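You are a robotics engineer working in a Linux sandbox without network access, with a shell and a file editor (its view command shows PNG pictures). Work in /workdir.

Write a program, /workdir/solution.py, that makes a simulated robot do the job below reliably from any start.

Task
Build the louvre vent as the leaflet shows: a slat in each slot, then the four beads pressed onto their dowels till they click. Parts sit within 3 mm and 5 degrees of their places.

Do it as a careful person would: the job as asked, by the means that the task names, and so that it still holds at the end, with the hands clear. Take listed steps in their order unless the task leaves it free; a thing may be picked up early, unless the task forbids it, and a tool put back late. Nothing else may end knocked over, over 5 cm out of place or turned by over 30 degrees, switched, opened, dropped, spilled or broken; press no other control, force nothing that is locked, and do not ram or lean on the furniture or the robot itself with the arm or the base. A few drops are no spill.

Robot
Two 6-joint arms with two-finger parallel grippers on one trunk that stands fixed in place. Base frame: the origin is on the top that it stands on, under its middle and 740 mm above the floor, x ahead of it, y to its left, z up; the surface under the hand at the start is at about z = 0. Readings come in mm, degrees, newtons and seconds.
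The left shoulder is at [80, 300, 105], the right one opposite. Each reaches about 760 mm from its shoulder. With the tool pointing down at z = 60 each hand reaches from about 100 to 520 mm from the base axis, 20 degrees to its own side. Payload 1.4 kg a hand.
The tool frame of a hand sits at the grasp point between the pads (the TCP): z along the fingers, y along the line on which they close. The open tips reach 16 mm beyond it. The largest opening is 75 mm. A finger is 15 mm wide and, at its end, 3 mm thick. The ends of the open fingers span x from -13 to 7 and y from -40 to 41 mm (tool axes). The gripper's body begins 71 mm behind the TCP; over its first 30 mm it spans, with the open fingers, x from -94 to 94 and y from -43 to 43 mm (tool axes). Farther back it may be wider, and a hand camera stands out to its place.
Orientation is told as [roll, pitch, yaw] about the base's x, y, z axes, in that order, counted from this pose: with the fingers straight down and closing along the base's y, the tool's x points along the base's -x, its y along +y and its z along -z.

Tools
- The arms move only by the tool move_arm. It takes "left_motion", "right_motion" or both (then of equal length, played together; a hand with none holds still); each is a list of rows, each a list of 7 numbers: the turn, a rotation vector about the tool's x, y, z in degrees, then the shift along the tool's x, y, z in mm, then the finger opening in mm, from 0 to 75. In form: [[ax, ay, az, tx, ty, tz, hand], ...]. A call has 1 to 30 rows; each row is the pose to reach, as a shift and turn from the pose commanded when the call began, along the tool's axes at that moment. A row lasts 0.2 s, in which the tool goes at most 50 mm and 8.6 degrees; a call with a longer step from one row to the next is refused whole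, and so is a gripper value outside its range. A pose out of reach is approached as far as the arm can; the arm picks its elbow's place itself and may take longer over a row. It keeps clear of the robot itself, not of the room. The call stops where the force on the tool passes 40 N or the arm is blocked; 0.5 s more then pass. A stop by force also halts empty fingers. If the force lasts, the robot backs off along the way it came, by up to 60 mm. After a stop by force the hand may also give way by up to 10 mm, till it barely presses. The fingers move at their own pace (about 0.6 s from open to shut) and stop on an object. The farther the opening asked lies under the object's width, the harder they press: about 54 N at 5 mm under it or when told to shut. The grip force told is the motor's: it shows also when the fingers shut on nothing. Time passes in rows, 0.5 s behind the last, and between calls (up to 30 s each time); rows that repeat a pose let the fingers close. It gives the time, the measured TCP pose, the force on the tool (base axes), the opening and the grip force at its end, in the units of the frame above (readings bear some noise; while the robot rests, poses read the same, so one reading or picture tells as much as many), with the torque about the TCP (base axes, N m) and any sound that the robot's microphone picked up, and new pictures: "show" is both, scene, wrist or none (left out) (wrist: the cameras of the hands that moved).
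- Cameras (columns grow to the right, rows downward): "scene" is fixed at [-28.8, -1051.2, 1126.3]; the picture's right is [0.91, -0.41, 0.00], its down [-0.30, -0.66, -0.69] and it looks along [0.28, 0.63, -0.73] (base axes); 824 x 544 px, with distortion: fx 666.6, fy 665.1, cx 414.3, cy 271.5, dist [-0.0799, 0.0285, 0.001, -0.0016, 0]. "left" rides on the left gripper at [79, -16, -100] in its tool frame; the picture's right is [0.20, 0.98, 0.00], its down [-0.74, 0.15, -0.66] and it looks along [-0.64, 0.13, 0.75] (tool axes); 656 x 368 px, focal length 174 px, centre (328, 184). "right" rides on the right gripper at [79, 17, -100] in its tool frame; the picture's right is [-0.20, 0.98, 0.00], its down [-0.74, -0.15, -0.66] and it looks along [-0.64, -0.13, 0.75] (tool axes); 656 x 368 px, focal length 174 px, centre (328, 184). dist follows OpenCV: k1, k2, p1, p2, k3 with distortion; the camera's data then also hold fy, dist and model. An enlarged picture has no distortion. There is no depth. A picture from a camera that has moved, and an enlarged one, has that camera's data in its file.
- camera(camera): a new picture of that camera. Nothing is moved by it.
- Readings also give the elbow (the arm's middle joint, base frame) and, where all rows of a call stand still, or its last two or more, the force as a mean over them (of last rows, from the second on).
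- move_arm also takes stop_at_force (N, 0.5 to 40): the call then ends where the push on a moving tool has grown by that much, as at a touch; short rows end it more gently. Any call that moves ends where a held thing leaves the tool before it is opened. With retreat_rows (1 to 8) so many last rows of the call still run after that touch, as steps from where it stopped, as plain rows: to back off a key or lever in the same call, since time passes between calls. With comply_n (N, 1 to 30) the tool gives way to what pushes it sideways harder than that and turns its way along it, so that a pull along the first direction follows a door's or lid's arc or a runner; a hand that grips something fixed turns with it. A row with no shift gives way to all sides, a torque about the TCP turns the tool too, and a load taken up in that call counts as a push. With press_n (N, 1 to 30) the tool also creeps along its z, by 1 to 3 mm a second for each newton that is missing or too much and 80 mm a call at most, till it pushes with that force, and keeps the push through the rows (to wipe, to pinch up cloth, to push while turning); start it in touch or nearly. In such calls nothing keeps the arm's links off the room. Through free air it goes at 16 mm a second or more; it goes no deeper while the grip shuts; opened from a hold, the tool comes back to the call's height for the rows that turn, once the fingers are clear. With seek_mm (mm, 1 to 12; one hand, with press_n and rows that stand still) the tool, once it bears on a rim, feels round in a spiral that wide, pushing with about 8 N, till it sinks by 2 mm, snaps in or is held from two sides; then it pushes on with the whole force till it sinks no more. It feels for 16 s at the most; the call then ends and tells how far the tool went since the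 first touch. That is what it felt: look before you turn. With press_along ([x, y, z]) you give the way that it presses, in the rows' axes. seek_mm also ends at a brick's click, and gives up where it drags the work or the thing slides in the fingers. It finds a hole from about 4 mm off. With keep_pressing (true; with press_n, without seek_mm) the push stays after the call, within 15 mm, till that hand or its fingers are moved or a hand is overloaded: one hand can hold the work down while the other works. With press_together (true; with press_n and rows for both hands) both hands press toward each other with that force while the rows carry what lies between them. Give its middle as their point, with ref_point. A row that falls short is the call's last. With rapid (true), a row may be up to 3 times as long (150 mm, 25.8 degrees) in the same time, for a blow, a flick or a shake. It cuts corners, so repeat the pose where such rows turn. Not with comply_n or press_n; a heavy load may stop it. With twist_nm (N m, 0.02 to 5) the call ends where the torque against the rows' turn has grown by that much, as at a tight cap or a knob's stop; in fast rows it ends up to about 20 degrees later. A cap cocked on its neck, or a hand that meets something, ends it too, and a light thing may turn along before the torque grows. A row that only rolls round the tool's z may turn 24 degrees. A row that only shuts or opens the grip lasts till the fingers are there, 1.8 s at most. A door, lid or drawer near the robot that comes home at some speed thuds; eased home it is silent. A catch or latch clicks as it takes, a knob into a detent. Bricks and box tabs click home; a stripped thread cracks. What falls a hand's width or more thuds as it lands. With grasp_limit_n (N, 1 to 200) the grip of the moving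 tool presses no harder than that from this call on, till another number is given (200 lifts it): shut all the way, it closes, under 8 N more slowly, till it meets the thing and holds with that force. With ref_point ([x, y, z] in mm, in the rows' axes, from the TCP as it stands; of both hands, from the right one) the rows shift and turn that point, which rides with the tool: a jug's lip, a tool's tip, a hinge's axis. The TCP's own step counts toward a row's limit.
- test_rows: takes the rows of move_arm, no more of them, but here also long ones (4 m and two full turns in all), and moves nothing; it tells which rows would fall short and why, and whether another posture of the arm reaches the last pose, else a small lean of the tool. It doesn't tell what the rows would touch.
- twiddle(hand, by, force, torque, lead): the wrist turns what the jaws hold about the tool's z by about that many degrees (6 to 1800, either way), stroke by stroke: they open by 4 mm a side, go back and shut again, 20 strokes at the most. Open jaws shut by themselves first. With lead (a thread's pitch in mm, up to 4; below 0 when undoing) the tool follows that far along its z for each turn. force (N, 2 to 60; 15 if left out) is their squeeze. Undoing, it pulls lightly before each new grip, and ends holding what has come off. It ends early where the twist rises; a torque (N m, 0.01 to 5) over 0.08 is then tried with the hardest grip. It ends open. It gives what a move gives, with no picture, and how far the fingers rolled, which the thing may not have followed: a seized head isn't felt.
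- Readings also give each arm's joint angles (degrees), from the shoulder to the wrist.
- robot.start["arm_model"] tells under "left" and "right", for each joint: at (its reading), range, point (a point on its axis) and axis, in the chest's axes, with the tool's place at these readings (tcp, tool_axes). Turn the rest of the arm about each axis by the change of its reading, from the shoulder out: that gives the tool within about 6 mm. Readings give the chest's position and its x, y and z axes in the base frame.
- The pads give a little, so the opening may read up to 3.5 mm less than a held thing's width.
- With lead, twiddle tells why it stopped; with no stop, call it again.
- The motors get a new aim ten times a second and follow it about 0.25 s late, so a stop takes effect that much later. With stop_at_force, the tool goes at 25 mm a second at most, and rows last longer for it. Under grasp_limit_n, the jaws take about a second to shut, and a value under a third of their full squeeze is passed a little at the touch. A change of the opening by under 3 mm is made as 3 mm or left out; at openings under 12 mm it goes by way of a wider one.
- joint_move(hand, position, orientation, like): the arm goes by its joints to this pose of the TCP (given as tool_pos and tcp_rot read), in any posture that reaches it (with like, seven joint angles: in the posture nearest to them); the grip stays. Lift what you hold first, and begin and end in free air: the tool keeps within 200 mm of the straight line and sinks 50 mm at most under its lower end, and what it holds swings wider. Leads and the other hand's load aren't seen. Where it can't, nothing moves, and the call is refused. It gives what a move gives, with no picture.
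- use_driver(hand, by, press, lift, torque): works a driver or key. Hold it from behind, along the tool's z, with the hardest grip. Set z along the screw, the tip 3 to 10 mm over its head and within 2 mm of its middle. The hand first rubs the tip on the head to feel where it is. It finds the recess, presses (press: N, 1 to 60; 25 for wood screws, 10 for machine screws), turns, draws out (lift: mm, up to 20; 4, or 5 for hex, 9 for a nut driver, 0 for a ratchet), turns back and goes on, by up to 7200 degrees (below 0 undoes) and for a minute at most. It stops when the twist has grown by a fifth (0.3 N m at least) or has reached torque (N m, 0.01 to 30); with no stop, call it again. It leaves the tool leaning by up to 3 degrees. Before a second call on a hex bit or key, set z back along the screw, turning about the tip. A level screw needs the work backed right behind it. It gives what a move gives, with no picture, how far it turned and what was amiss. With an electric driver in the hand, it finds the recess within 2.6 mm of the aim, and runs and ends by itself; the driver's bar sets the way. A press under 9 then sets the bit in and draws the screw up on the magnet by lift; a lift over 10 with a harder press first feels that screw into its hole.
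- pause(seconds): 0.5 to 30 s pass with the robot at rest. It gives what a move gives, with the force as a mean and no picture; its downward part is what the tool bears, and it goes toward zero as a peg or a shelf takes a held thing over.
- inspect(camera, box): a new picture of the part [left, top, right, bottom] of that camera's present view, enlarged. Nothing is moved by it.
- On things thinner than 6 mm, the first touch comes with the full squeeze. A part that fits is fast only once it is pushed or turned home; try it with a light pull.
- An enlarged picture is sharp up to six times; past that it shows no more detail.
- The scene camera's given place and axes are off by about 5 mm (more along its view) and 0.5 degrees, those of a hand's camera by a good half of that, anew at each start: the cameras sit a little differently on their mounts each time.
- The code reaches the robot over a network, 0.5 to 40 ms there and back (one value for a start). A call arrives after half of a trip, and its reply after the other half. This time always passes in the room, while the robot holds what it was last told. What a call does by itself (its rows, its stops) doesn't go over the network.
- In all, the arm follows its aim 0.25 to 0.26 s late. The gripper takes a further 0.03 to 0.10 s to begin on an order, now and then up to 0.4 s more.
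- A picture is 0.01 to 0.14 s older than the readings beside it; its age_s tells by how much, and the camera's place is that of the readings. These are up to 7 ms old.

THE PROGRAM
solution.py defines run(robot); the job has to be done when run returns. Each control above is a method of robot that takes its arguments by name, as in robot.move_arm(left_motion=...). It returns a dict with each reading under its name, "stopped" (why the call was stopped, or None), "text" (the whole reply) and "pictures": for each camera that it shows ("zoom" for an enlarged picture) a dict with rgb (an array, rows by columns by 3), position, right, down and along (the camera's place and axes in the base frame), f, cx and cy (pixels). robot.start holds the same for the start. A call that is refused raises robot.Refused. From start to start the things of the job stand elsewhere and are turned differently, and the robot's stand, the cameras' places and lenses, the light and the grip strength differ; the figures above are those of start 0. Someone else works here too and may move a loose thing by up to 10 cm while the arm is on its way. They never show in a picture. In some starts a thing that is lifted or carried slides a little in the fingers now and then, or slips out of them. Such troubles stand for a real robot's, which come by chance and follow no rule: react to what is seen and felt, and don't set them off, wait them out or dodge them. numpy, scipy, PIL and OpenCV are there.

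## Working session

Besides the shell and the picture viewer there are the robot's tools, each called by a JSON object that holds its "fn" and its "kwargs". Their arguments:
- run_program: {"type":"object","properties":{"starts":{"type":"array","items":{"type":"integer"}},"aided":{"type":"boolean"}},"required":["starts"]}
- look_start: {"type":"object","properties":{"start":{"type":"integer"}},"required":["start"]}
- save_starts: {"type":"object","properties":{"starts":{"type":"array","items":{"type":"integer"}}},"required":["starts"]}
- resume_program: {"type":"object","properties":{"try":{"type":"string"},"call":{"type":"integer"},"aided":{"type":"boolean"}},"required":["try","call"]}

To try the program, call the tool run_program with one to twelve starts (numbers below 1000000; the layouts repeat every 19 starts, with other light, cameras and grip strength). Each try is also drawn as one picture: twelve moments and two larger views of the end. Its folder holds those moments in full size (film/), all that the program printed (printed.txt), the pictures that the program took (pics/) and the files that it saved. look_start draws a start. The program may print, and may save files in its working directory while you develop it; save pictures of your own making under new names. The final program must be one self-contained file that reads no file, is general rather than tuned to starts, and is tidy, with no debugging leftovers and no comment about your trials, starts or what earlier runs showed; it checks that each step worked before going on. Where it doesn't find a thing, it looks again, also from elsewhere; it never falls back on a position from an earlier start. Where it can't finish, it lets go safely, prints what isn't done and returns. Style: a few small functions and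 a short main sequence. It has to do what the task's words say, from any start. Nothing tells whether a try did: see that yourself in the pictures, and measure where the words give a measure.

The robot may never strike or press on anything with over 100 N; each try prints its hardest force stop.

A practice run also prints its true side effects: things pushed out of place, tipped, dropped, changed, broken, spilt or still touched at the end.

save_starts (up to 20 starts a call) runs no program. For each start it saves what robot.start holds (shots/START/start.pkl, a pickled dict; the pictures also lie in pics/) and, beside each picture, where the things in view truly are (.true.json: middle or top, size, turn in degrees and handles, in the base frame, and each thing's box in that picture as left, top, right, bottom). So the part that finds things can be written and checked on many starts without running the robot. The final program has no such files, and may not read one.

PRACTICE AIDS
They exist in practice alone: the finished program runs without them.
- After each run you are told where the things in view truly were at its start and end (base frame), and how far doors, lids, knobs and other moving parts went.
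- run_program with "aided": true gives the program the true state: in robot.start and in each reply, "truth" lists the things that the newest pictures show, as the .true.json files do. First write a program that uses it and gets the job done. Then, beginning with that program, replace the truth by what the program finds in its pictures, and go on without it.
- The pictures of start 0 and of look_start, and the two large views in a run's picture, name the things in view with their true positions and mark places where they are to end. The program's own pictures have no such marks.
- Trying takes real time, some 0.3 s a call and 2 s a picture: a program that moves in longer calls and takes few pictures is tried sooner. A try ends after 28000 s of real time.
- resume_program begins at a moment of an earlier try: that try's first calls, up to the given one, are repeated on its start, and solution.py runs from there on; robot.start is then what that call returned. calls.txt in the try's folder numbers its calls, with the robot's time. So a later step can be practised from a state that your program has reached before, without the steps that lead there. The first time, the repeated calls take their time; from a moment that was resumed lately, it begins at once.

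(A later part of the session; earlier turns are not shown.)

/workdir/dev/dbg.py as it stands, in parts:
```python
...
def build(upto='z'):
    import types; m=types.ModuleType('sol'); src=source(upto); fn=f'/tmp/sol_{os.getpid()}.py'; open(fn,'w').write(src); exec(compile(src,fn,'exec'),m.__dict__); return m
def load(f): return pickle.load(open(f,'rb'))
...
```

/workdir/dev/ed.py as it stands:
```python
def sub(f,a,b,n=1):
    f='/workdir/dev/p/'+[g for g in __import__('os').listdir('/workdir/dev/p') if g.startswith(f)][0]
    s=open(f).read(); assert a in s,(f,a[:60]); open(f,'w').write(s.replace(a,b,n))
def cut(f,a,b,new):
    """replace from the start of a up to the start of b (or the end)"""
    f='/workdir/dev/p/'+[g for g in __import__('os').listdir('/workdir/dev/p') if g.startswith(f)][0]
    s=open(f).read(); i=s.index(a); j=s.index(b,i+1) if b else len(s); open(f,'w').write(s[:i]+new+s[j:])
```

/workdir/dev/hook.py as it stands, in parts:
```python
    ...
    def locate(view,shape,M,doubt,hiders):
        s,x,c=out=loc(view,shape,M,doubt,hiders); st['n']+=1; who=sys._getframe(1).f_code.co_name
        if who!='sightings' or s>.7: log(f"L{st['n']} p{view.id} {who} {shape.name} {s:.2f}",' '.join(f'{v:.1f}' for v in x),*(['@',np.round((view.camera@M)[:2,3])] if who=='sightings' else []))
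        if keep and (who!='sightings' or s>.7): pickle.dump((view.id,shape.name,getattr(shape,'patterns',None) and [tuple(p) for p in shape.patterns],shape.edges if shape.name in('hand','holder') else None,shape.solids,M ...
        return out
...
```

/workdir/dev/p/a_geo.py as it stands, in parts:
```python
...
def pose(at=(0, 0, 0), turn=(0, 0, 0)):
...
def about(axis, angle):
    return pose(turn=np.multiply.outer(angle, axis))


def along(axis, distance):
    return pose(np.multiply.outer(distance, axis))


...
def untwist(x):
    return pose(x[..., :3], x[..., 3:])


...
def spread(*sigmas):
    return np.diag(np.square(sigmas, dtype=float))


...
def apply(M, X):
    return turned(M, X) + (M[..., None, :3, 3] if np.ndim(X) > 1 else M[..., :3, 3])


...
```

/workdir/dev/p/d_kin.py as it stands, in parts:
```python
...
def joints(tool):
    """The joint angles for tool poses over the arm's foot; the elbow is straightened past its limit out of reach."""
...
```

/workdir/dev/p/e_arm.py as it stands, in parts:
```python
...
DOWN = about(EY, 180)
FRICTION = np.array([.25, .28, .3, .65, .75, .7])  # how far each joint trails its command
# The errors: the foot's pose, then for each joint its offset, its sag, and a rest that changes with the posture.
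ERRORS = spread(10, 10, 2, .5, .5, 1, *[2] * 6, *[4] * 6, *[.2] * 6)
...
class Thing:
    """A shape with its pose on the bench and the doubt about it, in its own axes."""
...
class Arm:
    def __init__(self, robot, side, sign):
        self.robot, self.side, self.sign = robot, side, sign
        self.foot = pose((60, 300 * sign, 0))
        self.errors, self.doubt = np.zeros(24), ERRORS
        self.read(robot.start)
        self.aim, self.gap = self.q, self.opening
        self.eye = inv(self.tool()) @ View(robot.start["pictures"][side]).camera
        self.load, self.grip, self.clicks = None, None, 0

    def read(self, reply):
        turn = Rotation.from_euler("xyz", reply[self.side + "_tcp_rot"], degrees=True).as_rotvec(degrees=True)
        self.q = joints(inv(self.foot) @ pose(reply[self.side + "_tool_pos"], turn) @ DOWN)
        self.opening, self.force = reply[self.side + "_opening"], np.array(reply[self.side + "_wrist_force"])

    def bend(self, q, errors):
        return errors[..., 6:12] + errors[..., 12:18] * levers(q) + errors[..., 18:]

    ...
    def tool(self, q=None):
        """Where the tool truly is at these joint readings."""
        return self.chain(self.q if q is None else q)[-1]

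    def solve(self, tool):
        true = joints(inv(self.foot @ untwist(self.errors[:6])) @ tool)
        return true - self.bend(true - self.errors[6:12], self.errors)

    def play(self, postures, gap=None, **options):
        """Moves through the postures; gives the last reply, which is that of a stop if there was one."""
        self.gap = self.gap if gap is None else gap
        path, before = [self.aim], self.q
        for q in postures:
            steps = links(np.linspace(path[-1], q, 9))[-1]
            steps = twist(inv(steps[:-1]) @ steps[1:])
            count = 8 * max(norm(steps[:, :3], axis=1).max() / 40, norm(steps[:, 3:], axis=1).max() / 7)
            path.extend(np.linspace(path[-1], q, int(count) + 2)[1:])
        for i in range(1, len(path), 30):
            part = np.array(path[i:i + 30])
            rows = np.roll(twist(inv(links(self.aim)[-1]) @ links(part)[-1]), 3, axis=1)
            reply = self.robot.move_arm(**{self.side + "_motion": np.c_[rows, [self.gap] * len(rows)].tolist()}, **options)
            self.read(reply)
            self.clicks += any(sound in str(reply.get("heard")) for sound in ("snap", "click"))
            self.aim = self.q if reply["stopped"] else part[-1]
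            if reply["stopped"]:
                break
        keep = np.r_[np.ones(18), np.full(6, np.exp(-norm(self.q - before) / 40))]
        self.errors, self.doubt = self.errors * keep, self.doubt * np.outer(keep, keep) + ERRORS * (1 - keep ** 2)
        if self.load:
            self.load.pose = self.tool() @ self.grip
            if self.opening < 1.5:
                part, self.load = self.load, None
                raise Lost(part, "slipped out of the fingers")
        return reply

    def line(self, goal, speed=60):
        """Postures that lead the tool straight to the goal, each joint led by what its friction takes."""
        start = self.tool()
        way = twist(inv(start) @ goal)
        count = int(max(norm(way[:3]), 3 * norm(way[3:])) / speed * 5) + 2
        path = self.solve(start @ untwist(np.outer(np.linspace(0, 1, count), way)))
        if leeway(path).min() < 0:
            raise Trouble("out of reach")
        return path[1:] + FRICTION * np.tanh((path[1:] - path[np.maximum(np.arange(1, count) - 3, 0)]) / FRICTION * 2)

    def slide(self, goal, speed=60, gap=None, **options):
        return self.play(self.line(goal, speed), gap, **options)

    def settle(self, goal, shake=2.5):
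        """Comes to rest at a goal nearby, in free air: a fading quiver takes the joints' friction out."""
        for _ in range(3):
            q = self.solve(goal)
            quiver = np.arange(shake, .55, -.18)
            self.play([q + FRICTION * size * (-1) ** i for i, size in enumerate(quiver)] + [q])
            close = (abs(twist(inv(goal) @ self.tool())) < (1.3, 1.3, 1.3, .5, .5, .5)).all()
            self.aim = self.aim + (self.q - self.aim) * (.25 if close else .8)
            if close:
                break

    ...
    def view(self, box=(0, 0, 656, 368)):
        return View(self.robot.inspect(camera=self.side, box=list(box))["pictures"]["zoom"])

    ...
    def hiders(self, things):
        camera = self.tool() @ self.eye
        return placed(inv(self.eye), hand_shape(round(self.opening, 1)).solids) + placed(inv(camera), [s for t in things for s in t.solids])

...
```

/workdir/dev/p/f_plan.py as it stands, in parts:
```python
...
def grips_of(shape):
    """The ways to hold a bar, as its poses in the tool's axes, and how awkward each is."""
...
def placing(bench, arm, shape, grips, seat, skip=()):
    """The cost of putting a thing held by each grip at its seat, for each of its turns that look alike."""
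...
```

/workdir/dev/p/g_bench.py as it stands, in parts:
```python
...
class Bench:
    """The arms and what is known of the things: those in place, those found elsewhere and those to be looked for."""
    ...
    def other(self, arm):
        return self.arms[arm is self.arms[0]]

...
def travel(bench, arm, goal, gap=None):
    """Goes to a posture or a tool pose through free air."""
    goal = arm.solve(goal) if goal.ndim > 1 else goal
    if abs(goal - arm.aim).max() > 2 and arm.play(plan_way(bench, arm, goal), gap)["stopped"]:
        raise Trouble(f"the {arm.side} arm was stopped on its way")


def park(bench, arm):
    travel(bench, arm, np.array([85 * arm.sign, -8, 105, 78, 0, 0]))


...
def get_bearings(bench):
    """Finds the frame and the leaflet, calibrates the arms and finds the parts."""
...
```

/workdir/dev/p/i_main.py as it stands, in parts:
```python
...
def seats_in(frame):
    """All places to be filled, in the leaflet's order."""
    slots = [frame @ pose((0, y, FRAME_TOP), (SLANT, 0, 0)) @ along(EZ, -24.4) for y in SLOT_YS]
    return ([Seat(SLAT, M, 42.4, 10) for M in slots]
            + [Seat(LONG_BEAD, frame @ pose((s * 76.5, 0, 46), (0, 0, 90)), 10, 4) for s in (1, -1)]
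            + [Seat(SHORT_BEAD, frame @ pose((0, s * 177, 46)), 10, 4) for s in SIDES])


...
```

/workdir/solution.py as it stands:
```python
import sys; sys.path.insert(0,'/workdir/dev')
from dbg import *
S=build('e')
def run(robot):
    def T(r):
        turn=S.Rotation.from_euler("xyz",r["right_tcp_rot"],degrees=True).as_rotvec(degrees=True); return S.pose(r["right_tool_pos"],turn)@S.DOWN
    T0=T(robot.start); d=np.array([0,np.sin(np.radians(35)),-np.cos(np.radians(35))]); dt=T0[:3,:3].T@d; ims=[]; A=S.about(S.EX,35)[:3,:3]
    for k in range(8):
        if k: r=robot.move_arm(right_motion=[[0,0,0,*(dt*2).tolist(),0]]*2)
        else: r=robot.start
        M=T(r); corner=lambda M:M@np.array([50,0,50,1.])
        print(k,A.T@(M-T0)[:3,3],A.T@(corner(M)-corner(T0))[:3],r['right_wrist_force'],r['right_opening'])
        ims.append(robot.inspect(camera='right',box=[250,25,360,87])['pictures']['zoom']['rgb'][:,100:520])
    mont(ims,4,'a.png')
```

{"fn": "resume_program", "kwargs": {"try": "014_start2", "call": 61}}

```text
start 2: the program ran to its end; ended at 181 s after 15 calls; force stops 0; side effects: lv slat5 is still touched; picture: runs/015_start2/film.png
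truly, at the start (base frame, mm): louvre slat middle [256.0, 434.0, 28.0], turned -101.0 degrees; louvre slat middle [248.0, 393.0, 28.0], turned -101.0 degrees; louvre slat middle [240.0, 351.0, 28.0], turned -101.0 degrees; louvre slat middle [232.0, 310.0, 28.0], turned -101.0 degrees; louvre slat middle [224.0, 269.0, 28.0], turned -101.0 degrees; louvre slat middle [302.0, -302.0, 28.0], turned -126.0 degrees; louvre slat middle [278.0, -335.0, 28.0], turned -126.0 degrees; louvre slat middle [253.0, -369.0, 28.0], turned -126.0 degrees; louvre slat middle [228.0, -403.0, 28.0], turned -126.0 degrees; long bead middle [431.0, -56.0, 6.0], turned -90.0 degrees; short bead middle [389.0, 539.0, 6.0], turned -72.0 degrees; long bead middle [478.0, -14.0, 6.0], turned -88.0 degrees; short bead middle [515.0, -343.0, 6.0], turned 61.0 degrees; slat holder middle [265.0, -352.0, 11.0], turned -126.0 degrees; slat holder middle [240.0, 351.0, 11.0], turned -101.0 degrees; leaflet middle [618.0, -1.0, 133.0], turned -89.0 degrees
truly, at the end (base frame, mm): louvre slat middle [256.0, 434.0, 28.0], turned -101.0 degrees; louvre slat middle [248.0, 393.0, 28.0], turned -101.0 degrees; louvre slat middle [240.0, 351.0, 28.0], turned -101.0 degrees; louvre slat middle [232.0, 310.0, 28.0], turned -101.0 degrees; louvre slat middle [224.0, 269.0, 28.0], turned -101.0 degrees; louvre slat middle [284.0, -153.0, 47.0], turned -90.0 degrees; louvre slat middle [278.0, -335.0, 28.0], turned -126.0 degrees; louvre slat middle [253.0, -369.0, 28.0], turned -126.0 degrees; louvre slat middle [228.0, -402.0, 28.0], turned -126.0 degrees; long bead middle [431.0, -56.0, 6.0], turned -90.0 degrees; short bead middle [389.0, 539.0, 6.0], turned -72.0 degrees; long bead middle [478.0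, -14.0, 6.0], turned -88.0 degrees; short bead middle [515.0, -343.0, 6.0], turned 61.0 degrees; slat holder middle [265.0, -352.0, 11.0], turned -126.0 degrees; slat holder middle [240.0, 351.0, 11.0], turned -101.0 degrees; leaflet middle [618.0, -1.0, 133.0], turned -89.0 degrees
0 [0. 0. 0.] [0. 0. 0.] [-0.7, 0.2, -0.9] 4.8
1 [-0.3   0.48 -0.7 ] [-0.5   0.42 -0.57] [-0.4, -0.6, 1.1] 4.8
2 [-0.5   0.47 -2.65] [-0.66  0.19 -2.55] [-0.7, -0.5, 0.9] 4.8
3 [ 0.    0.66 -4.98] [-0.14  0.37 -4.89] [-0.7, 0.1, 2.9] 4.8
4 [ 0.1   0.97 -7.51] [-0.12  0.81 -7.37] [0.5, -1.1, 2.5] 4.8
5 [-0.1   1.72 -9.75] [-0.32  1.65 -9.6 ] [-0.2, -1.5, 2.2] 4.8
6 [ -0.1    1.08 -11.01] [ -0.32   0.92 -10.87] [-0.1, -0.4, 2.6] 4.8
7 [ -0.5    1.22 -13.43] [ -0.72   1.06 -13.28] [0.7, -0.3, 1.7] 4.8
```

View /workdir/v/a.png

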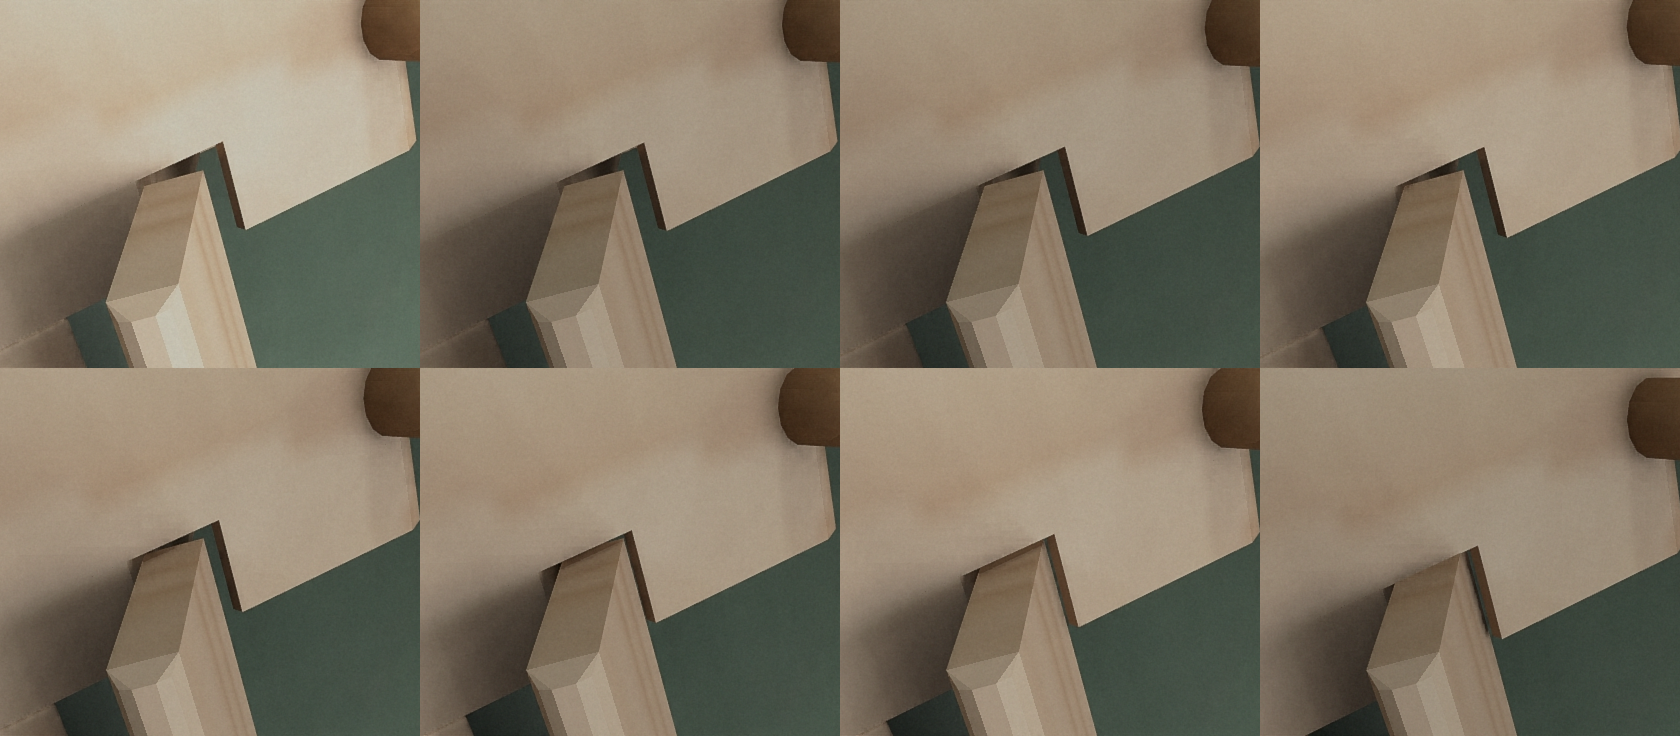

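```bash
cd /workdir/dev; cat > exp5.py <<'E'
import os; os.environ['OMP_NUM_THREADS']='1'
import sys; sys.path.insert(0,'/workdir/dev')
from hook import *
S=build(); globals().update({k:v for k,v in S.__dict__.items() if not k.startswith('__')})
def run(robot):
    b=Bench(robot); S.Holder=lambda n:Thing(SLAT); sv=S.survey; S.survey=lambda b,*a:sv(b,*a) if a else None
    get_bearings(b); F=b.frame; out=[]
    for a,T in ((b.arms[1],F.pose@pose([0,-50,40],[35,0,0])@along(EZ,65)@about(EY,-10)@DOWN),(b.arms[0],F.pose@pose([0,110,90])@about(EZ,-60)@about(EY,-10)@DOWN)):
        park(b,b.other(a))
        try: travel(b,a,T,5)
        except Trouble as e: print(e); continue
        a.see(a.view(),F,[]); q0=a.solve(T); rec=[]
        for dirs in ([1]*6,[-1]*6,[1]*6,[-1]*6,[1,-1,1,-1,1,-1],[-1,1,-1,1,-1,1]):
            d=np.array(dirs); a.play([q0-2.5*d]*2+[q0-1.5*d,q0-.8*d,q0]); M=inv(a.tool()@a.eye)@F.pose
            s,x,c=locate(a.view(),FRAME,M,spread(2,2,2,.5,.5,.5),a.hiders([])); true=F.pose@inv(M@untwist(x))@inv(a.eye)
            rec.append((d,a.q-q0,a.solve(true)-a.q))
        D=np.array([r[0] for r in rec]); E=np.array([r[1] for r in rec]); B=np.array([r[2] for r in rec])
        print(a.side,q0.round(0)); print(' trail',-(D*E).mean(0),'bias',E.mean(0),'sd',(E-E.mean(0)-D*(D*E).mean(0)).std(0)); print(' play ',-(D*B).mean(0),'sd',(B-B.mean(0)-D*(D*B).mean(0)).std(0))
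E
echo "exec(open('/workdir/dev/exp5.py').read())" > ../solution.py
```

```text
(no output)
```

{"fn": "run_program", "kwargs": {"starts": [2,6,21]}}

```text
start 2: the program ran to its end; ended at 103 s after 54 calls; force stops 0; side effects: none; picture: runs/016_start2/film.png
truly, at the start (base frame, mm): louvre slat middle [256.0, 434.0, 28.0], turned -101.0 degrees; louvre slat middle [248.0, 393.0, 28.0], turned -101.0 degrees; louvre slat middle [240.0, 351.0, 28.0], turned -101.0 degrees; louvre slat middle [232.0, 310.0, 28.0], turned -101.0 degrees; louvre slat middle [224.0, 269.0, 28.0], turned -101.0 degrees; louvre slat middle [302.0, -302.0, 28.0], turned -126.0 degrees; louvre slat middle [278.0, -335.0, 28.0], turned -126.0 degrees; louvre slat middle [253.0, -369.0, 28.0], turned -126.0 degrees; louvre slat middle [228.0, -403.0, 28.0], turned -126.0 degrees; long bead middle [431.0, -56.0, 6.0], turned -90.0 degrees; short bead middle [389.0, 539.0, 6.0], turned -72.0 degrees; long bead middle [478.0, -14.0, 6.0], turned -88.0 degrees; short bead middle [515.0, -343.0, 6.0], turned 61.0 degrees; slat holder middle [265.0, -352.0, 11.0], turned -126.0 degrees; slat holder middle [240.0, 351.0, 11.0], turned -101.0 degrees; leaflet middle [618.0, -1.0, 133.0], turned -89.0 degrees
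truly, at the end (base frame, mm): louvre slat middle [256.0, 434.0, 28.0], turned -101.0 degrees; louvre slat middle [248.0, 393.0, 28.0], turned -101.0 degrees; louvre slat middle [240.0, 351.0, 28.0], turned -101.0 degrees; louvre slat middle [232.0, 310.0, 28.0], turned -101.0 degrees; louvre slat middle [224.0, 269.0, 28.0], turned -101.0 degrees; louvre slat middle [302.0, -302.0, 28.0], turned -126.0 degrees; louvre slat middle [278.0, -335.0, 28.0], turned -126.0 degrees; louvre slat middle [253.0, -369.0, 28.0], turned -126.0 degrees; louvre slat middle [228.0, -403.0, 28.0], turned -126.0 degrees; long bead middle [431.0, -56.0, 6.0], turned -90.0 degrees; short bead middle [389.0, 539.0, 6.0], turned -72.0 degrees; long bead middle [478.0, -14.0, 6.0], turned -88.0 degrees; short bead middle [515.0, -343.0, 6.0], turned 61.0 degrees; slat holder middle [240.0, 351.0, 11.0], turned -101.0 degrees; slat holder middle [265.0, -352.0, 11.0], turned -126.0 degrees; leaflet middle [618.0, -1.0, 133.0], turned -89.0 degrees
right [ 25.  -9. 128.  32. -27.  37.]
 trail [0.11 0.15 0.07 0.65 0.77 0.49] bias [-0.03  0.03 -0.02  0.08  0.08 -0.1 ] sd [0.12 0.09 0.07 0.08 0.13 0.08]
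 play  [0.21 0.05 0.02 0.04 0.11 0.13] sd [0.05 0.04 0.06 0.08 0.07 0.06]
left [-41.   6. 105.  60.   4.  18.]
 trail [0.11 0.18 0.14 0.57 0.71 0.66] bias [-0.05  0.1   0.01 -0.05 -0.04 -0.13] sd [0.09 0.09 0.2  0.12 0.09 0.05]
 play  [0.18 0.05 0.01 0.05 0.16 0.11] sd [0.04 0.07 0.07 0.05 0.04 0.01]

start 6: the program ran to its end; ended at 105 s after 53 calls; force stops 0; side effects: none; picture: runs/016_start6/film.png
truly, at the start (base frame, mm): louvre slat middle [245.0, 679.0, 28.0], turned -74.0 degrees; louvre slat middle [257.0, 639.0, 28.0], turned -74.0 degrees; louvre slat middle [269.0, 599.0, 28.0], turned -74.0 degrees; louvre slat middle [280.0, 558.0, 28.0], turned -74.0 degrees; louvre slat middle [292.0, 518.0, 28.0], turned -74.0 degrees; louvre slat middle [188.0, -29.0, 28.0], turned -84.0 degrees; louvre slat middle [193.0, -71.0, 28.0], turned -84.0 degrees; louvre slat middle [197.0, -112.0, 28.0], turned -84.0 degrees; louvre slat middle [202.0, -154.0, 28.0], turned -84.0 degrees; long bead middle [466.0, 192.0, 6.0], turned 93.0 degrees; short bead middle [534.0, 551.0, 6.0], turned -82.0 degrees; long bead middle [533.0, 250.0, 6.0], turned -90.0 degrees; short bead middle [444.0, -90.0, 6.0], turned 149.0 degrees; leaflet middle [666.0, 247.0, 133.0], turned -91.0 degrees; slat holder middle [195.0, -92.0, 11.0], turned -84.0 degrees; slat holder middle [269.0, 599.0, 11.0], turned -74.0 degrees
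truly, at the end (base frame, mm): louvre slat middle [245.0, 679.0, 28.0], turned -74.0 degrees; louvre slat middle [257.0, 639.0, 28.0], turned -74.0 degrees; louvre slat middle [269.0, 599.0, 28.0], turned -74.0 degrees; louvre slat middle [280.0, 558.0, 28.0], turned -74.0 degrees; louvre slat middle [292.0, 518.0, 28.0], turned -74.0 degrees; louvre slat middle [188.0, -29.0, 28.0], turned -84.0 degrees; louvre slat middle [193.0, -71.0, 28.0], turned -84.0 degrees; louvre slat middle [197.0, -112.0, 28.0], turned -84.0 degrees; louvre slat middle [202.0, -154.0, 28.0], turned -84.0 degrees; long bead middle [466.0, 192.0, 6.0], turned 93.0 degrees; short bead middle [534.0, 551.0, 6.0], turned -82.0 degrees; long bead middle [533.0, 250.0, 6.0], turned -90.0 degrees; short bead middle [444.0, -90.0, 6.0], turned 149.0 degrees; slat holder middle [269.0, 599.0, 11.0], turned -74.0 degrees; leaflet middle [666.0, 247.0, 133.0], turned -91.0 degrees
right [ 50.  36.  73.  39. -13.  62.]
 trail [ 0.05  0.44 -0.    0.74  0.63  0.65] bias [-0.08  0.06  0.12 -0.05 -0.06 -0.03] sd [0.02 0.13 0.3  0.2  0.05 0.05]
 play  [0.16 0.05 0.12 0.   0.13 0.06] sd [0.01 0.04 0.09 0.08 0.05 0.04]
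left [  9.  -1. 111.  62.   6.  71.]
 trail [0.06 0.09 0.26 0.43 0.52 0.67] bias [ 0.08 -0.16  0.24 -0.1  -0.03  0.06] sd [0.11 0.13 0.16 0.09 0.12 0.07]
 play  [ 0.19  0.01  0.04 -0.01  0.1   0.09] sd [0.05 0.03 0.07 0.04 0.03 0.04]

start 21: the program ran to its end; ended at 102 s after 54 calls; force stops 0; side effects: none; picture: runs/016_start21/film.png
truly, at the start (base frame, mm): louvre slat middle [256.0, 434.0, 28.0], turned -101.0 degrees; louvre slat middle [248.0, 393.0, 28.0], turned -101.0 degrees; louvre slat middle [240.0, 351.0, 28.0], turned -101.0 degrees; louvre slat middle [232.0, 310.0, 28.0], turned -101.0 degrees; louvre slat middle [224.0, 269.0, 28.0], turned -101.0 degrees; louvre slat middle [302.0, -302.0, 28.0], turned -126.0 degrees; louvre slat middle [278.0, -335.0, 28.0], turned -126.0 degrees; louvre slat middle [253.0, -369.0, 28.0], turned -126.0 degrees; louvre slat middle [228.0, -403.0, 28.0], turned -126.0 degrees; long bead middle [431.0, -56.0, 6.0], turned -90.0 degrees; short bead middle [389.0, 539.0, 6.0], turned -72.0 degrees; long bead middle [478.0, -14.0, 6.0], turned -88.0 degrees; short bead middle [515.0, -343.0, 6.0], turned 61.0 degrees; slat holder middle [265.0, -352.0, 11.0], turned -126.0 degrees; slat holder middle [240.0, 351.0, 11.0], turned -101.0 degrees; leaflet middle [618.0, -1.0, 133.0], turned -89.0 degrees
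truly, at the end (base frame, mm): louvre slat middle [256.0, 434.0, 28.0], turned -101.0 degrees; louvre slat middle [248.0, 393.0, 28.0], turned -101.0 degrees; louvre slat middle [240.0, 351.0, 28.0], turned -101.0 degrees; louvre slat middle [232.0, 310.0, 28.0], turned -101.0 degrees; louvre slat middle [224.0, 269.0, 28.0], turned -101.0 degrees; louvre slat middle [302.0, -302.0, 28.0], turned -126.0 degrees; louvre slat middle [278.0, -335.0, 28.0], turned -126.0 degrees; louvre slat middle [253.0, -369.0, 28.0], turned -126.0 degrees; louvre slat middle [228.0, -403.0, 28.0], turned -126.0 degrees; long bead middle [431.0, -56.0, 6.0], turned -90.0 degrees; short bead middle [389.0, 539.0, 6.0], turned -72.0 degrees; long bead middle [478.0, -14.0, 6.0], turned -88.0 degrees; short bead middle [515.0, -343.0, 6.0], turned 61.0 degrees; slat holder middle [240.0, 351.0, 11.0], turned -101.0 degrees; slat holder middle [265.0, -352.0, 11.0], turned -126.0 degrees; leaflet middle [618.0, -1.0, 133.0], turned -89.0 degrees
right [ 25.  -9. 128.  32. -28.  37.]
 trail [0.04 0.18 0.03 0.64 0.65 0.54] bias [ 0.15 -0.05  0.   -0.02  0.27  0.19] sd [0.07 0.14 0.13 0.13 0.09 0.11]
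 play  [0.18 0.07 0.01 0.02 0.06 0.06] sd [0.05 0.04 0.04 0.05 0.04 0.05]
left [-41.   6. 106.  59.   4.  18.]
 trail [0.05 0.22 0.03 0.6  0.57 0.74] bias [ 0.04  0.04  0.02  0.04 -0.01  0.01] sd [0.07 0.09 0.07 0.12 0.08 0.1 ]
 play  [ 0.15  0.03  0.07 -0.01  0.12  0.05] sd [0.01 0.03 0.03 0.04 0.03 0.02]
```

```bash
cd /workdir/dev && python3 - <<'E'
from ed import *
sub('e','FRICTION = np.array([.25, .28, .3, .65, .75, .7])  # how far each joint trails its command\n','''FRICTION = np.array([.14, .22, .16, .62, .66, .62])  # how far each motor trails its command
PLAY = np.array([.18, .03, .03, .02, .11, .08])  # how far each link trails its motor
''')
sub('e','''        self.read(robot.start)
        self.aim, self.gap''','''        self.motors, self.q = np.zeros((2, 6))
        self.read(robot.start)
        self.aim, self.gap''')
sub('e','self.aim, self.gap = self.q, self.opening','self.aim, self.gap = self.motors, self.opening')
cut('e','    def read(','    def bend','''    def read(self, reply, path=()):
        """Takes in the readings; the path that led to them tells on which side of its play each link rests."""
        for aim in path:
            self.motors = self.motors.clip(aim - 1.5 * FRICTION, aim + 1.5 * FRICTION)
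            self.q = self.q.clip(self.motors - PLAY, self.motors + PLAY)
        turn = Rotation.from_euler("xyz", reply[self.side + "_tcp_rot"], degrees=True).as_rotvec(degrees=True)
        self.motors = joints(inv(self.foot) @ pose(reply[self.side + "_tool_pos"], turn) @ DOWN)
        self.q = self.q.clip(self.motors - PLAY, self.motors + PLAY)
        self.opening = reply[self.side + "_opening"]

''')
sub('e','''            self.read(reply)
''','''            self.read(reply, () if reply["stopped"] else part)
''')
sub('e','self.aim = self.q if reply["stopped"] else part[-1]','self.aim = self.motors if reply["stopped"] else part[-1]')
sub('e','''        return path[1:] + FRICTION * np.tanh((path[1:] - path[np.maximum(np.arange(1, count) - 3, 0)]) / FRICTION * 2)
''','''        leads = itertools.accumulate(np.diff(path, axis=0), lambda lead, step: (lead + 6 * step).clip(-FRICTION - PLAY, FRICTION + PLAY),
                                     initial=self.aim - self.q)
        return (path + list(leads))[1:]
''')
sub('e','self.play([q + FRICTION * size * (-1) ** i for i, size in enumerate(quiver)] + [q])','self.play([q + QUIVER * size * (-1) ** i for i, size in enumerate(quiver)] + [q])')
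sub('e','# The errors:','QUIVER = np.array([.25, .28, .3, .65, .75, .7])\n# The errors:')
E
cat > exp5.py <<'E'
import os; os.environ['OMP_NUM_THREADS']='1'
import sys; sys.path.insert(0,'/workdir/dev')
from hook import *
S=build(); globals().update({k:v for k,v in S.__dict__.items() if not k.startswith('__')})
def run(robot):
    b=Bench(robot); S.Holder=lambda n:Thing(SLAT); sv=S.survey; S.survey=lambda b,*a:sv(b,*a) if a else None
    get_bearings(b); b.lost=[]; F=b.frame; out=[]; seats=seats_in(F.pose); rng=np.random.default_rng(1); f=open('log.txt','w')
    for k in (0,2,4,6,8,9,10,11,12):
        seat=seats[k]; seat=seat._replace(pose=seat.pose@along(EZ,20)); G,c0=grips_of(seat.shape)
        cs=[placing(b,a,seat.shape,G,seat)+c0[:,None] for a in b.arms]; i,g,al=np.unravel_index(np.argmin(cs),np.shape(cs)); a=b.arms[i]; grip=G[g]@seat.shape.alike[al]
        park(b,b.other(a)); T=lambda h:seat.pose@along(EZ,seat.entry+h)@inv(grip); ends=seat.shape.half*[(-.8,0,-1),(.8,0,-1)]
        def off():
            o=apply(inv(seat.pose)@a.tool()@grip,ends)-ends; return np.array([o[0,0],o[0,1],o[1,1]])
        def look():
            o=off(); a.see(a.view(),F,[]); return np.r_[o,off()]
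        for mode in 'BC':
            travel(b,a,along(EZ,60)@pose(rng.normal(size=3)*(15,15,0))@T(25),5); travel(b,a,T(25)); rec=[look()]
            for h in(12,4):
                a.slide(T(h),20) if mode=='B' else a.settle(T(h)); rec.append(look())
            a.slide(T(-3),20); rec.append(look()); out.append((k,a.side,mode,np.array(rec))); print(k,a.side,mode,*[r.round(1) for r in rec[1:]],file=f,flush=True)
    pickle.dump(out,open('o.pkl','wb'))
E
cat > ana5.py <<'E'
from dbg import *
O=sum((load(f) for f in glob.glob(f'../runs/{sys.argv[1]}*/o.pkl')),[])
for mode in sorted({o[2] for o in O}):
  for nm,sel in(('slat',lambda k:k<9),('bead',lambda k:k>=9)):
    R=np.array([o[3] for o in O if o[2]==mode and sel(o[0])]); rms=lambda a:np.sqrt((a**2).mean(0))
    print(mode,nm,len(R),*[f'\n   step{i} believed {rms(R[:,i,:3])} true {rms(R[:,i,3:])} max {abs(R[:,i,3:]).max(0)} surprise {rms(R[:,i,3:]-R[:,i,:3])}' for i in range(1,R.shape[1])])
E
```

```text
(no output)
```

{"fn": "run_program", "kwargs": {"starts": [0,6,7]}}

```text
start 0: the program ran to its end; ended at 285 s after 190 calls; force stops 0; side effects: none; picture: runs/017_start0/film.png
truly, at the start (base frame, mm): louvre slat middle [365.0, 315.0, 28.0], turned -91.0 degrees; louvre slat middle [364.0, 273.0, 28.0], turned -91.0 degrees; louvre slat middle [364.0, 231.0, 28.0], turned -91.0 degrees; louvre slat middle [363.0, 189.0, 28.0], turned -91.0 degrees; louvre slat middle [362.0, 147.0, 28.0], turned -91.0 degrees; louvre slat middle [217.0, -371.0, 28.0], turned -110.0 degrees; louvre slat middle [203.0, -411.0, 28.0], turned -110.0 degrees; louvre slat middle [189.0, -450.0, 28.0], turned -110.0 degrees; louvre slat middle [175.0, -490.0, 28.0], turned -110.0 degrees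; long bead middle [481.0, -157.0, 6.0], turned -88.0 degrees; short bead middle [595.0, 226.0, 6.0], turned 28.0 degrees; long bead middle [533.0, -150.0, 6.0], turned -90.0 degrees; short bead middle [507.0, -510.0, 6.0], turned -51.0 degrees; slat holder middle [364.0, 231.0, 11.0], turned -91.0 degrees; slat holder middle [196.0, -430.0, 11.0], turned -110.0 degrees
truly, at the end (base frame, mm): louvre slat middle [365.0, 315.0, 28.0], turned -91.0 degrees; louvre slat middle [364.0, 273.0, 28.0], turned -91.0 degrees; louvre slat middle [364.0, 231.0, 28.0], turned -91.0 degrees; louvre slat middle [363.0, 189.0, 28.0], turned -91.0 degrees; louvre slat middle [362.0, 147.0, 28.0], turned -91.0 degrees; louvre slat middle [217.0, -371.0, 28.0], turned -110.0 degrees; louvre slat middle [203.0, -411.0, 28.0], turned -110.0 degrees; louvre slat middle [189.0, -450.0, 28.0], turned -110.0 degrees; louvre slat middle [175.0, -490.0, 28.0], turned -110.0 degrees; long bead middle [481.0, -157.0, 6.0], turned -88.0 degrees; short bead middle [595.0, 226.0, 6.0], turned 28.0 degrees; long bead middle [533.0, -150.0, 6.0], turned -90.0 degrees; short bead middle [507.0, -510.0, 6.0], turned -51.0 degrees; slat holder middle [196.0, -430.0, 11.0], turned -110.0 degrees; slat holder middle [364.0, 231.0, 11.0], turned -91.0 degrees; leaflet middle [666.0, -142.0, 133.0], turned -88.0 degrees

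start 6: the program ran to its end; ended at 310 s after 192 calls; force stops 0; side effects: none; picture: runs/017_start6/film.png
truly, at the start (base frame, mm): louvre slat middle [245.0, 679.0, 28.0], turned -74.0 degrees; louvre slat middle [257.0, 639.0, 28.0], turned -74.0 degrees; louvre slat middle [269.0, 599.0, 28.0], turned -74.0 degrees; louvre slat middle [280.0, 558.0, 28.0], turned -74.0 degrees; louvre slat middle [292.0, 518.0, 28.0], turned -74.0 degrees; louvre slat middle [188.0, -29.0, 28.0], turned -84.0 degrees; louvre slat middle [193.0, -71.0, 28.0], turned -84.0 degrees; louvre slat middle [197.0, -112.0, 28.0], turned -84.0 degrees; louvre slat middle [202.0, -154.0, 28.0], turned -84.0 degrees; long bead middle [466.0, 192.0, 6.0], turned 93.0 degrees; short bead middle [534.0, 551.0, 6.0], turned -82.0 degrees; long bead middle [533.0, 250.0, 6.0], turned -90.0 degrees; short bead middle [444.0, -90.0, 6.0], turned 149.0 degrees; leaflet middle [666.0, 247.0, 133.0], turned -91.0 degrees; slat holder middle [195.0, -92.0, 11.0], turned -84.0 degrees; slat holder middle [269.0, 599.0, 11.0], turned -74.0 degrees
truly, at the end (base frame, mm): louvre slat middle [245.0, 679.0, 28.0], turned -74.0 degrees; louvre slat middle [257.0, 639.0, 28.0], turned -74.0 degrees; louvre slat middle [269.0, 599.0, 28.0], turned -74.0 degrees; louvre slat middle [280.0, 558.0, 28.0], turned -74.0 degrees; louvre slat middle [292.0, 518.0, 28.0], turned -74.0 degrees; louvre slat middle [188.0, -29.0, 28.0], turned -84.0 degrees; louvre slat middle [193.0, -71.0, 28.0], turned -84.0 degrees; louvre slat middle [197.0, -112.0, 28.0], turned -84.0 degrees; louvre slat middle [202.0, -154.0, 28.0], turned -84.0 degrees; long bead middle [466.0,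 192.0, 6.0], turned 93.0 degrees; short bead middle [534.0, 551.0, 6.0], turned -82.0 degrees; long bead middle [533.0, 250.0, 6.0], turned -90.0 degrees; short bead middle [444.0, -90.0, 6.0], turned 149.0 degrees; slat holder middle [269.0, 599.0, 11.0], turned -74.0 degrees; leaflet middle [666.0, 247.0, 133.0], turned -91.0 degrees

start 7: the program ran to its end; ended at 294 s after 190 calls; force stops 0; side effects: none; picture: runs/017_start7/film.png
truly, at the start (base frame, mm): louvre slat middle [306.0, 394.0, 28.0], turned -100.0 degrees; louvre slat middle [299.0, 352.0, 28.0], turned -100.0 degrees; louvre slat middle [292.0, 311.0, 28.0], turned -100.0 degrees; louvre slat middle [285.0, 269.0, 28.0], turned -100.0 degrees; louvre slat middle [277.0, 228.0, 28.0], turned -100.0 degrees; louvre slat middle [265.0, -310.0, 28.0], turned -115.0 degrees; louvre slat middle [247.0, -348.0, 28.0], turned -115.0 degrees; louvre slat middle [229.0, -386.0, 28.0], turned -115.0 degrees; louvre slat middle [211.0, -424.0, 28.0], turned -115.0 degrees; long bead middle [484.0, -53.0, 6.0], turned -93.0 degrees; short bead middle [466.0, 206.0, 6.0], turned -85.0 degrees; long bead middle [535.0, -51.0, 6.0], turned -90.0 degrees; short bead middle [438.0, -382.0, 6.0], turned -105.0 degrees; slat holder middle [292.0, 311.0, 11.0], turned -100.0 degrees; slat holder middle [238.0, -367.0, 11.0], turned -115.0 degrees; leaflet middle [665.0, -48.0, 133.0], turned -90.0 degrees
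truly, at the end (base frame, mm): louvre slat middle [306.0, 394.0, 28.0], turned -100.0 degrees; louvre slat middle [299.0, 352.0, 28.0], turned -100.0 degrees; louvre slat middle [292.0, 311.0, 28.0], turned -100.0 degrees; louvre slat middle [285.0, 269.0, 28.0], turned -100.0 degrees; louvre slat middle [277.0, 228.0, 28.0], turned -100.0 degrees; louvre slat middle [265.0, -310.0, 28.0], turned -115.0 degrees; louvre slat middle [247.0, -348.0, 28.0], turned -115.0 degrees; louvre slat middle [229.0, -386.0, 28.0], turned -115.0 degrees; louvre slat middle [211.0, -424.0, 28.0], turned -115.0 degrees; long bead middle [484.0, -53.0, 6.0], turned -93.0 degrees; short bead middle [466.0, 206.0, 6.0], turned -85.0 degrees; long bead middle [535.0, -51.0, 6.0], turned -90.0 degrees; short bead middle [438.0, -382.0, 6.0], turned -105.0 degrees; slat holder middle [292.0, 311.0, 11.0], turned -100.0 degrees; slat holder middle [238.0, -367.0, 11.0], turned -115.0 degrees; leaflet middle [665.0, -48.0, 133.0], turned -90.0 degrees
```

```bash
cd /workdir/dev; python3 ana5.py 017
```

```text
B slat 15 
   step1 believed [0.58 0.48 0.42] true [0.85 0.78 0.74] max [1.51 2.42 1.97] surprise [0.43 0.4  0.47] 
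   step2 believed [0.78 0.53 0.54] true [0.79 0.55 0.55] max [1.49 1.42 1.4 ] surprise [0.23 0.35 0.44] 
   step3 believed [0.61 0.57 0.66] true [0.61 0.53 0.68] max [1.18 0.95 1.13] surprise [0.18 0.14 0.2 ]
B bead 12 
   step1 believed [0.78 0.72 0.68] true [0.94 0.66 0.61] max [1.7  1.5  1.07] surprise [0.32 0.33 0.42] 
   step2 believed [0.71 0.71 1.24] true [0.81 0.86 1.35] max [2.21 1.6  2.24] surprise [0.21 0.28 0.35] 
   step3 believed [0.68 0.76 0.73] true [0.82 0.84 0.81] max [1.88 1.84 1.58] surprise [0.31 0.2  0.26]
C slat 15 
   step1 believed [0.64 0.8  0.93] true [0.85 0.91 1.08] max [1.95 1.82 2.17] surprise [0.43 0.45 0.53] 
   step2 believed [0.51 0.52 0.57] true [0.55 0.85 0.92] max [1.09 1.75 1.93] surprise [0.38 0.42 0.46] 
   step3 believed [0.67 1.01 1.17] true [0.77 1.14 1.32] max [1.94 3.81 4.55] surprise [0.32 0.39 0.46]
C bead 12 
   step1 believed [0.42 0.34 0.41] true [0.68 0.5  0.76] max [1.23 0.92 1.63] surprise [0.4  0.31 0.49] 
   step2 believed [0.42 0.32 0.33] true [0.41 0.54 0.65] max [0.78 1.04 1.31] surprise [0.31 0.29 0.43] 
   step3 believed [0.34 0.66 0.83] true [0.5  0.54 0.75] max [1.12 1.3  1.57] surprise [0.31 0.19 0.29]
```

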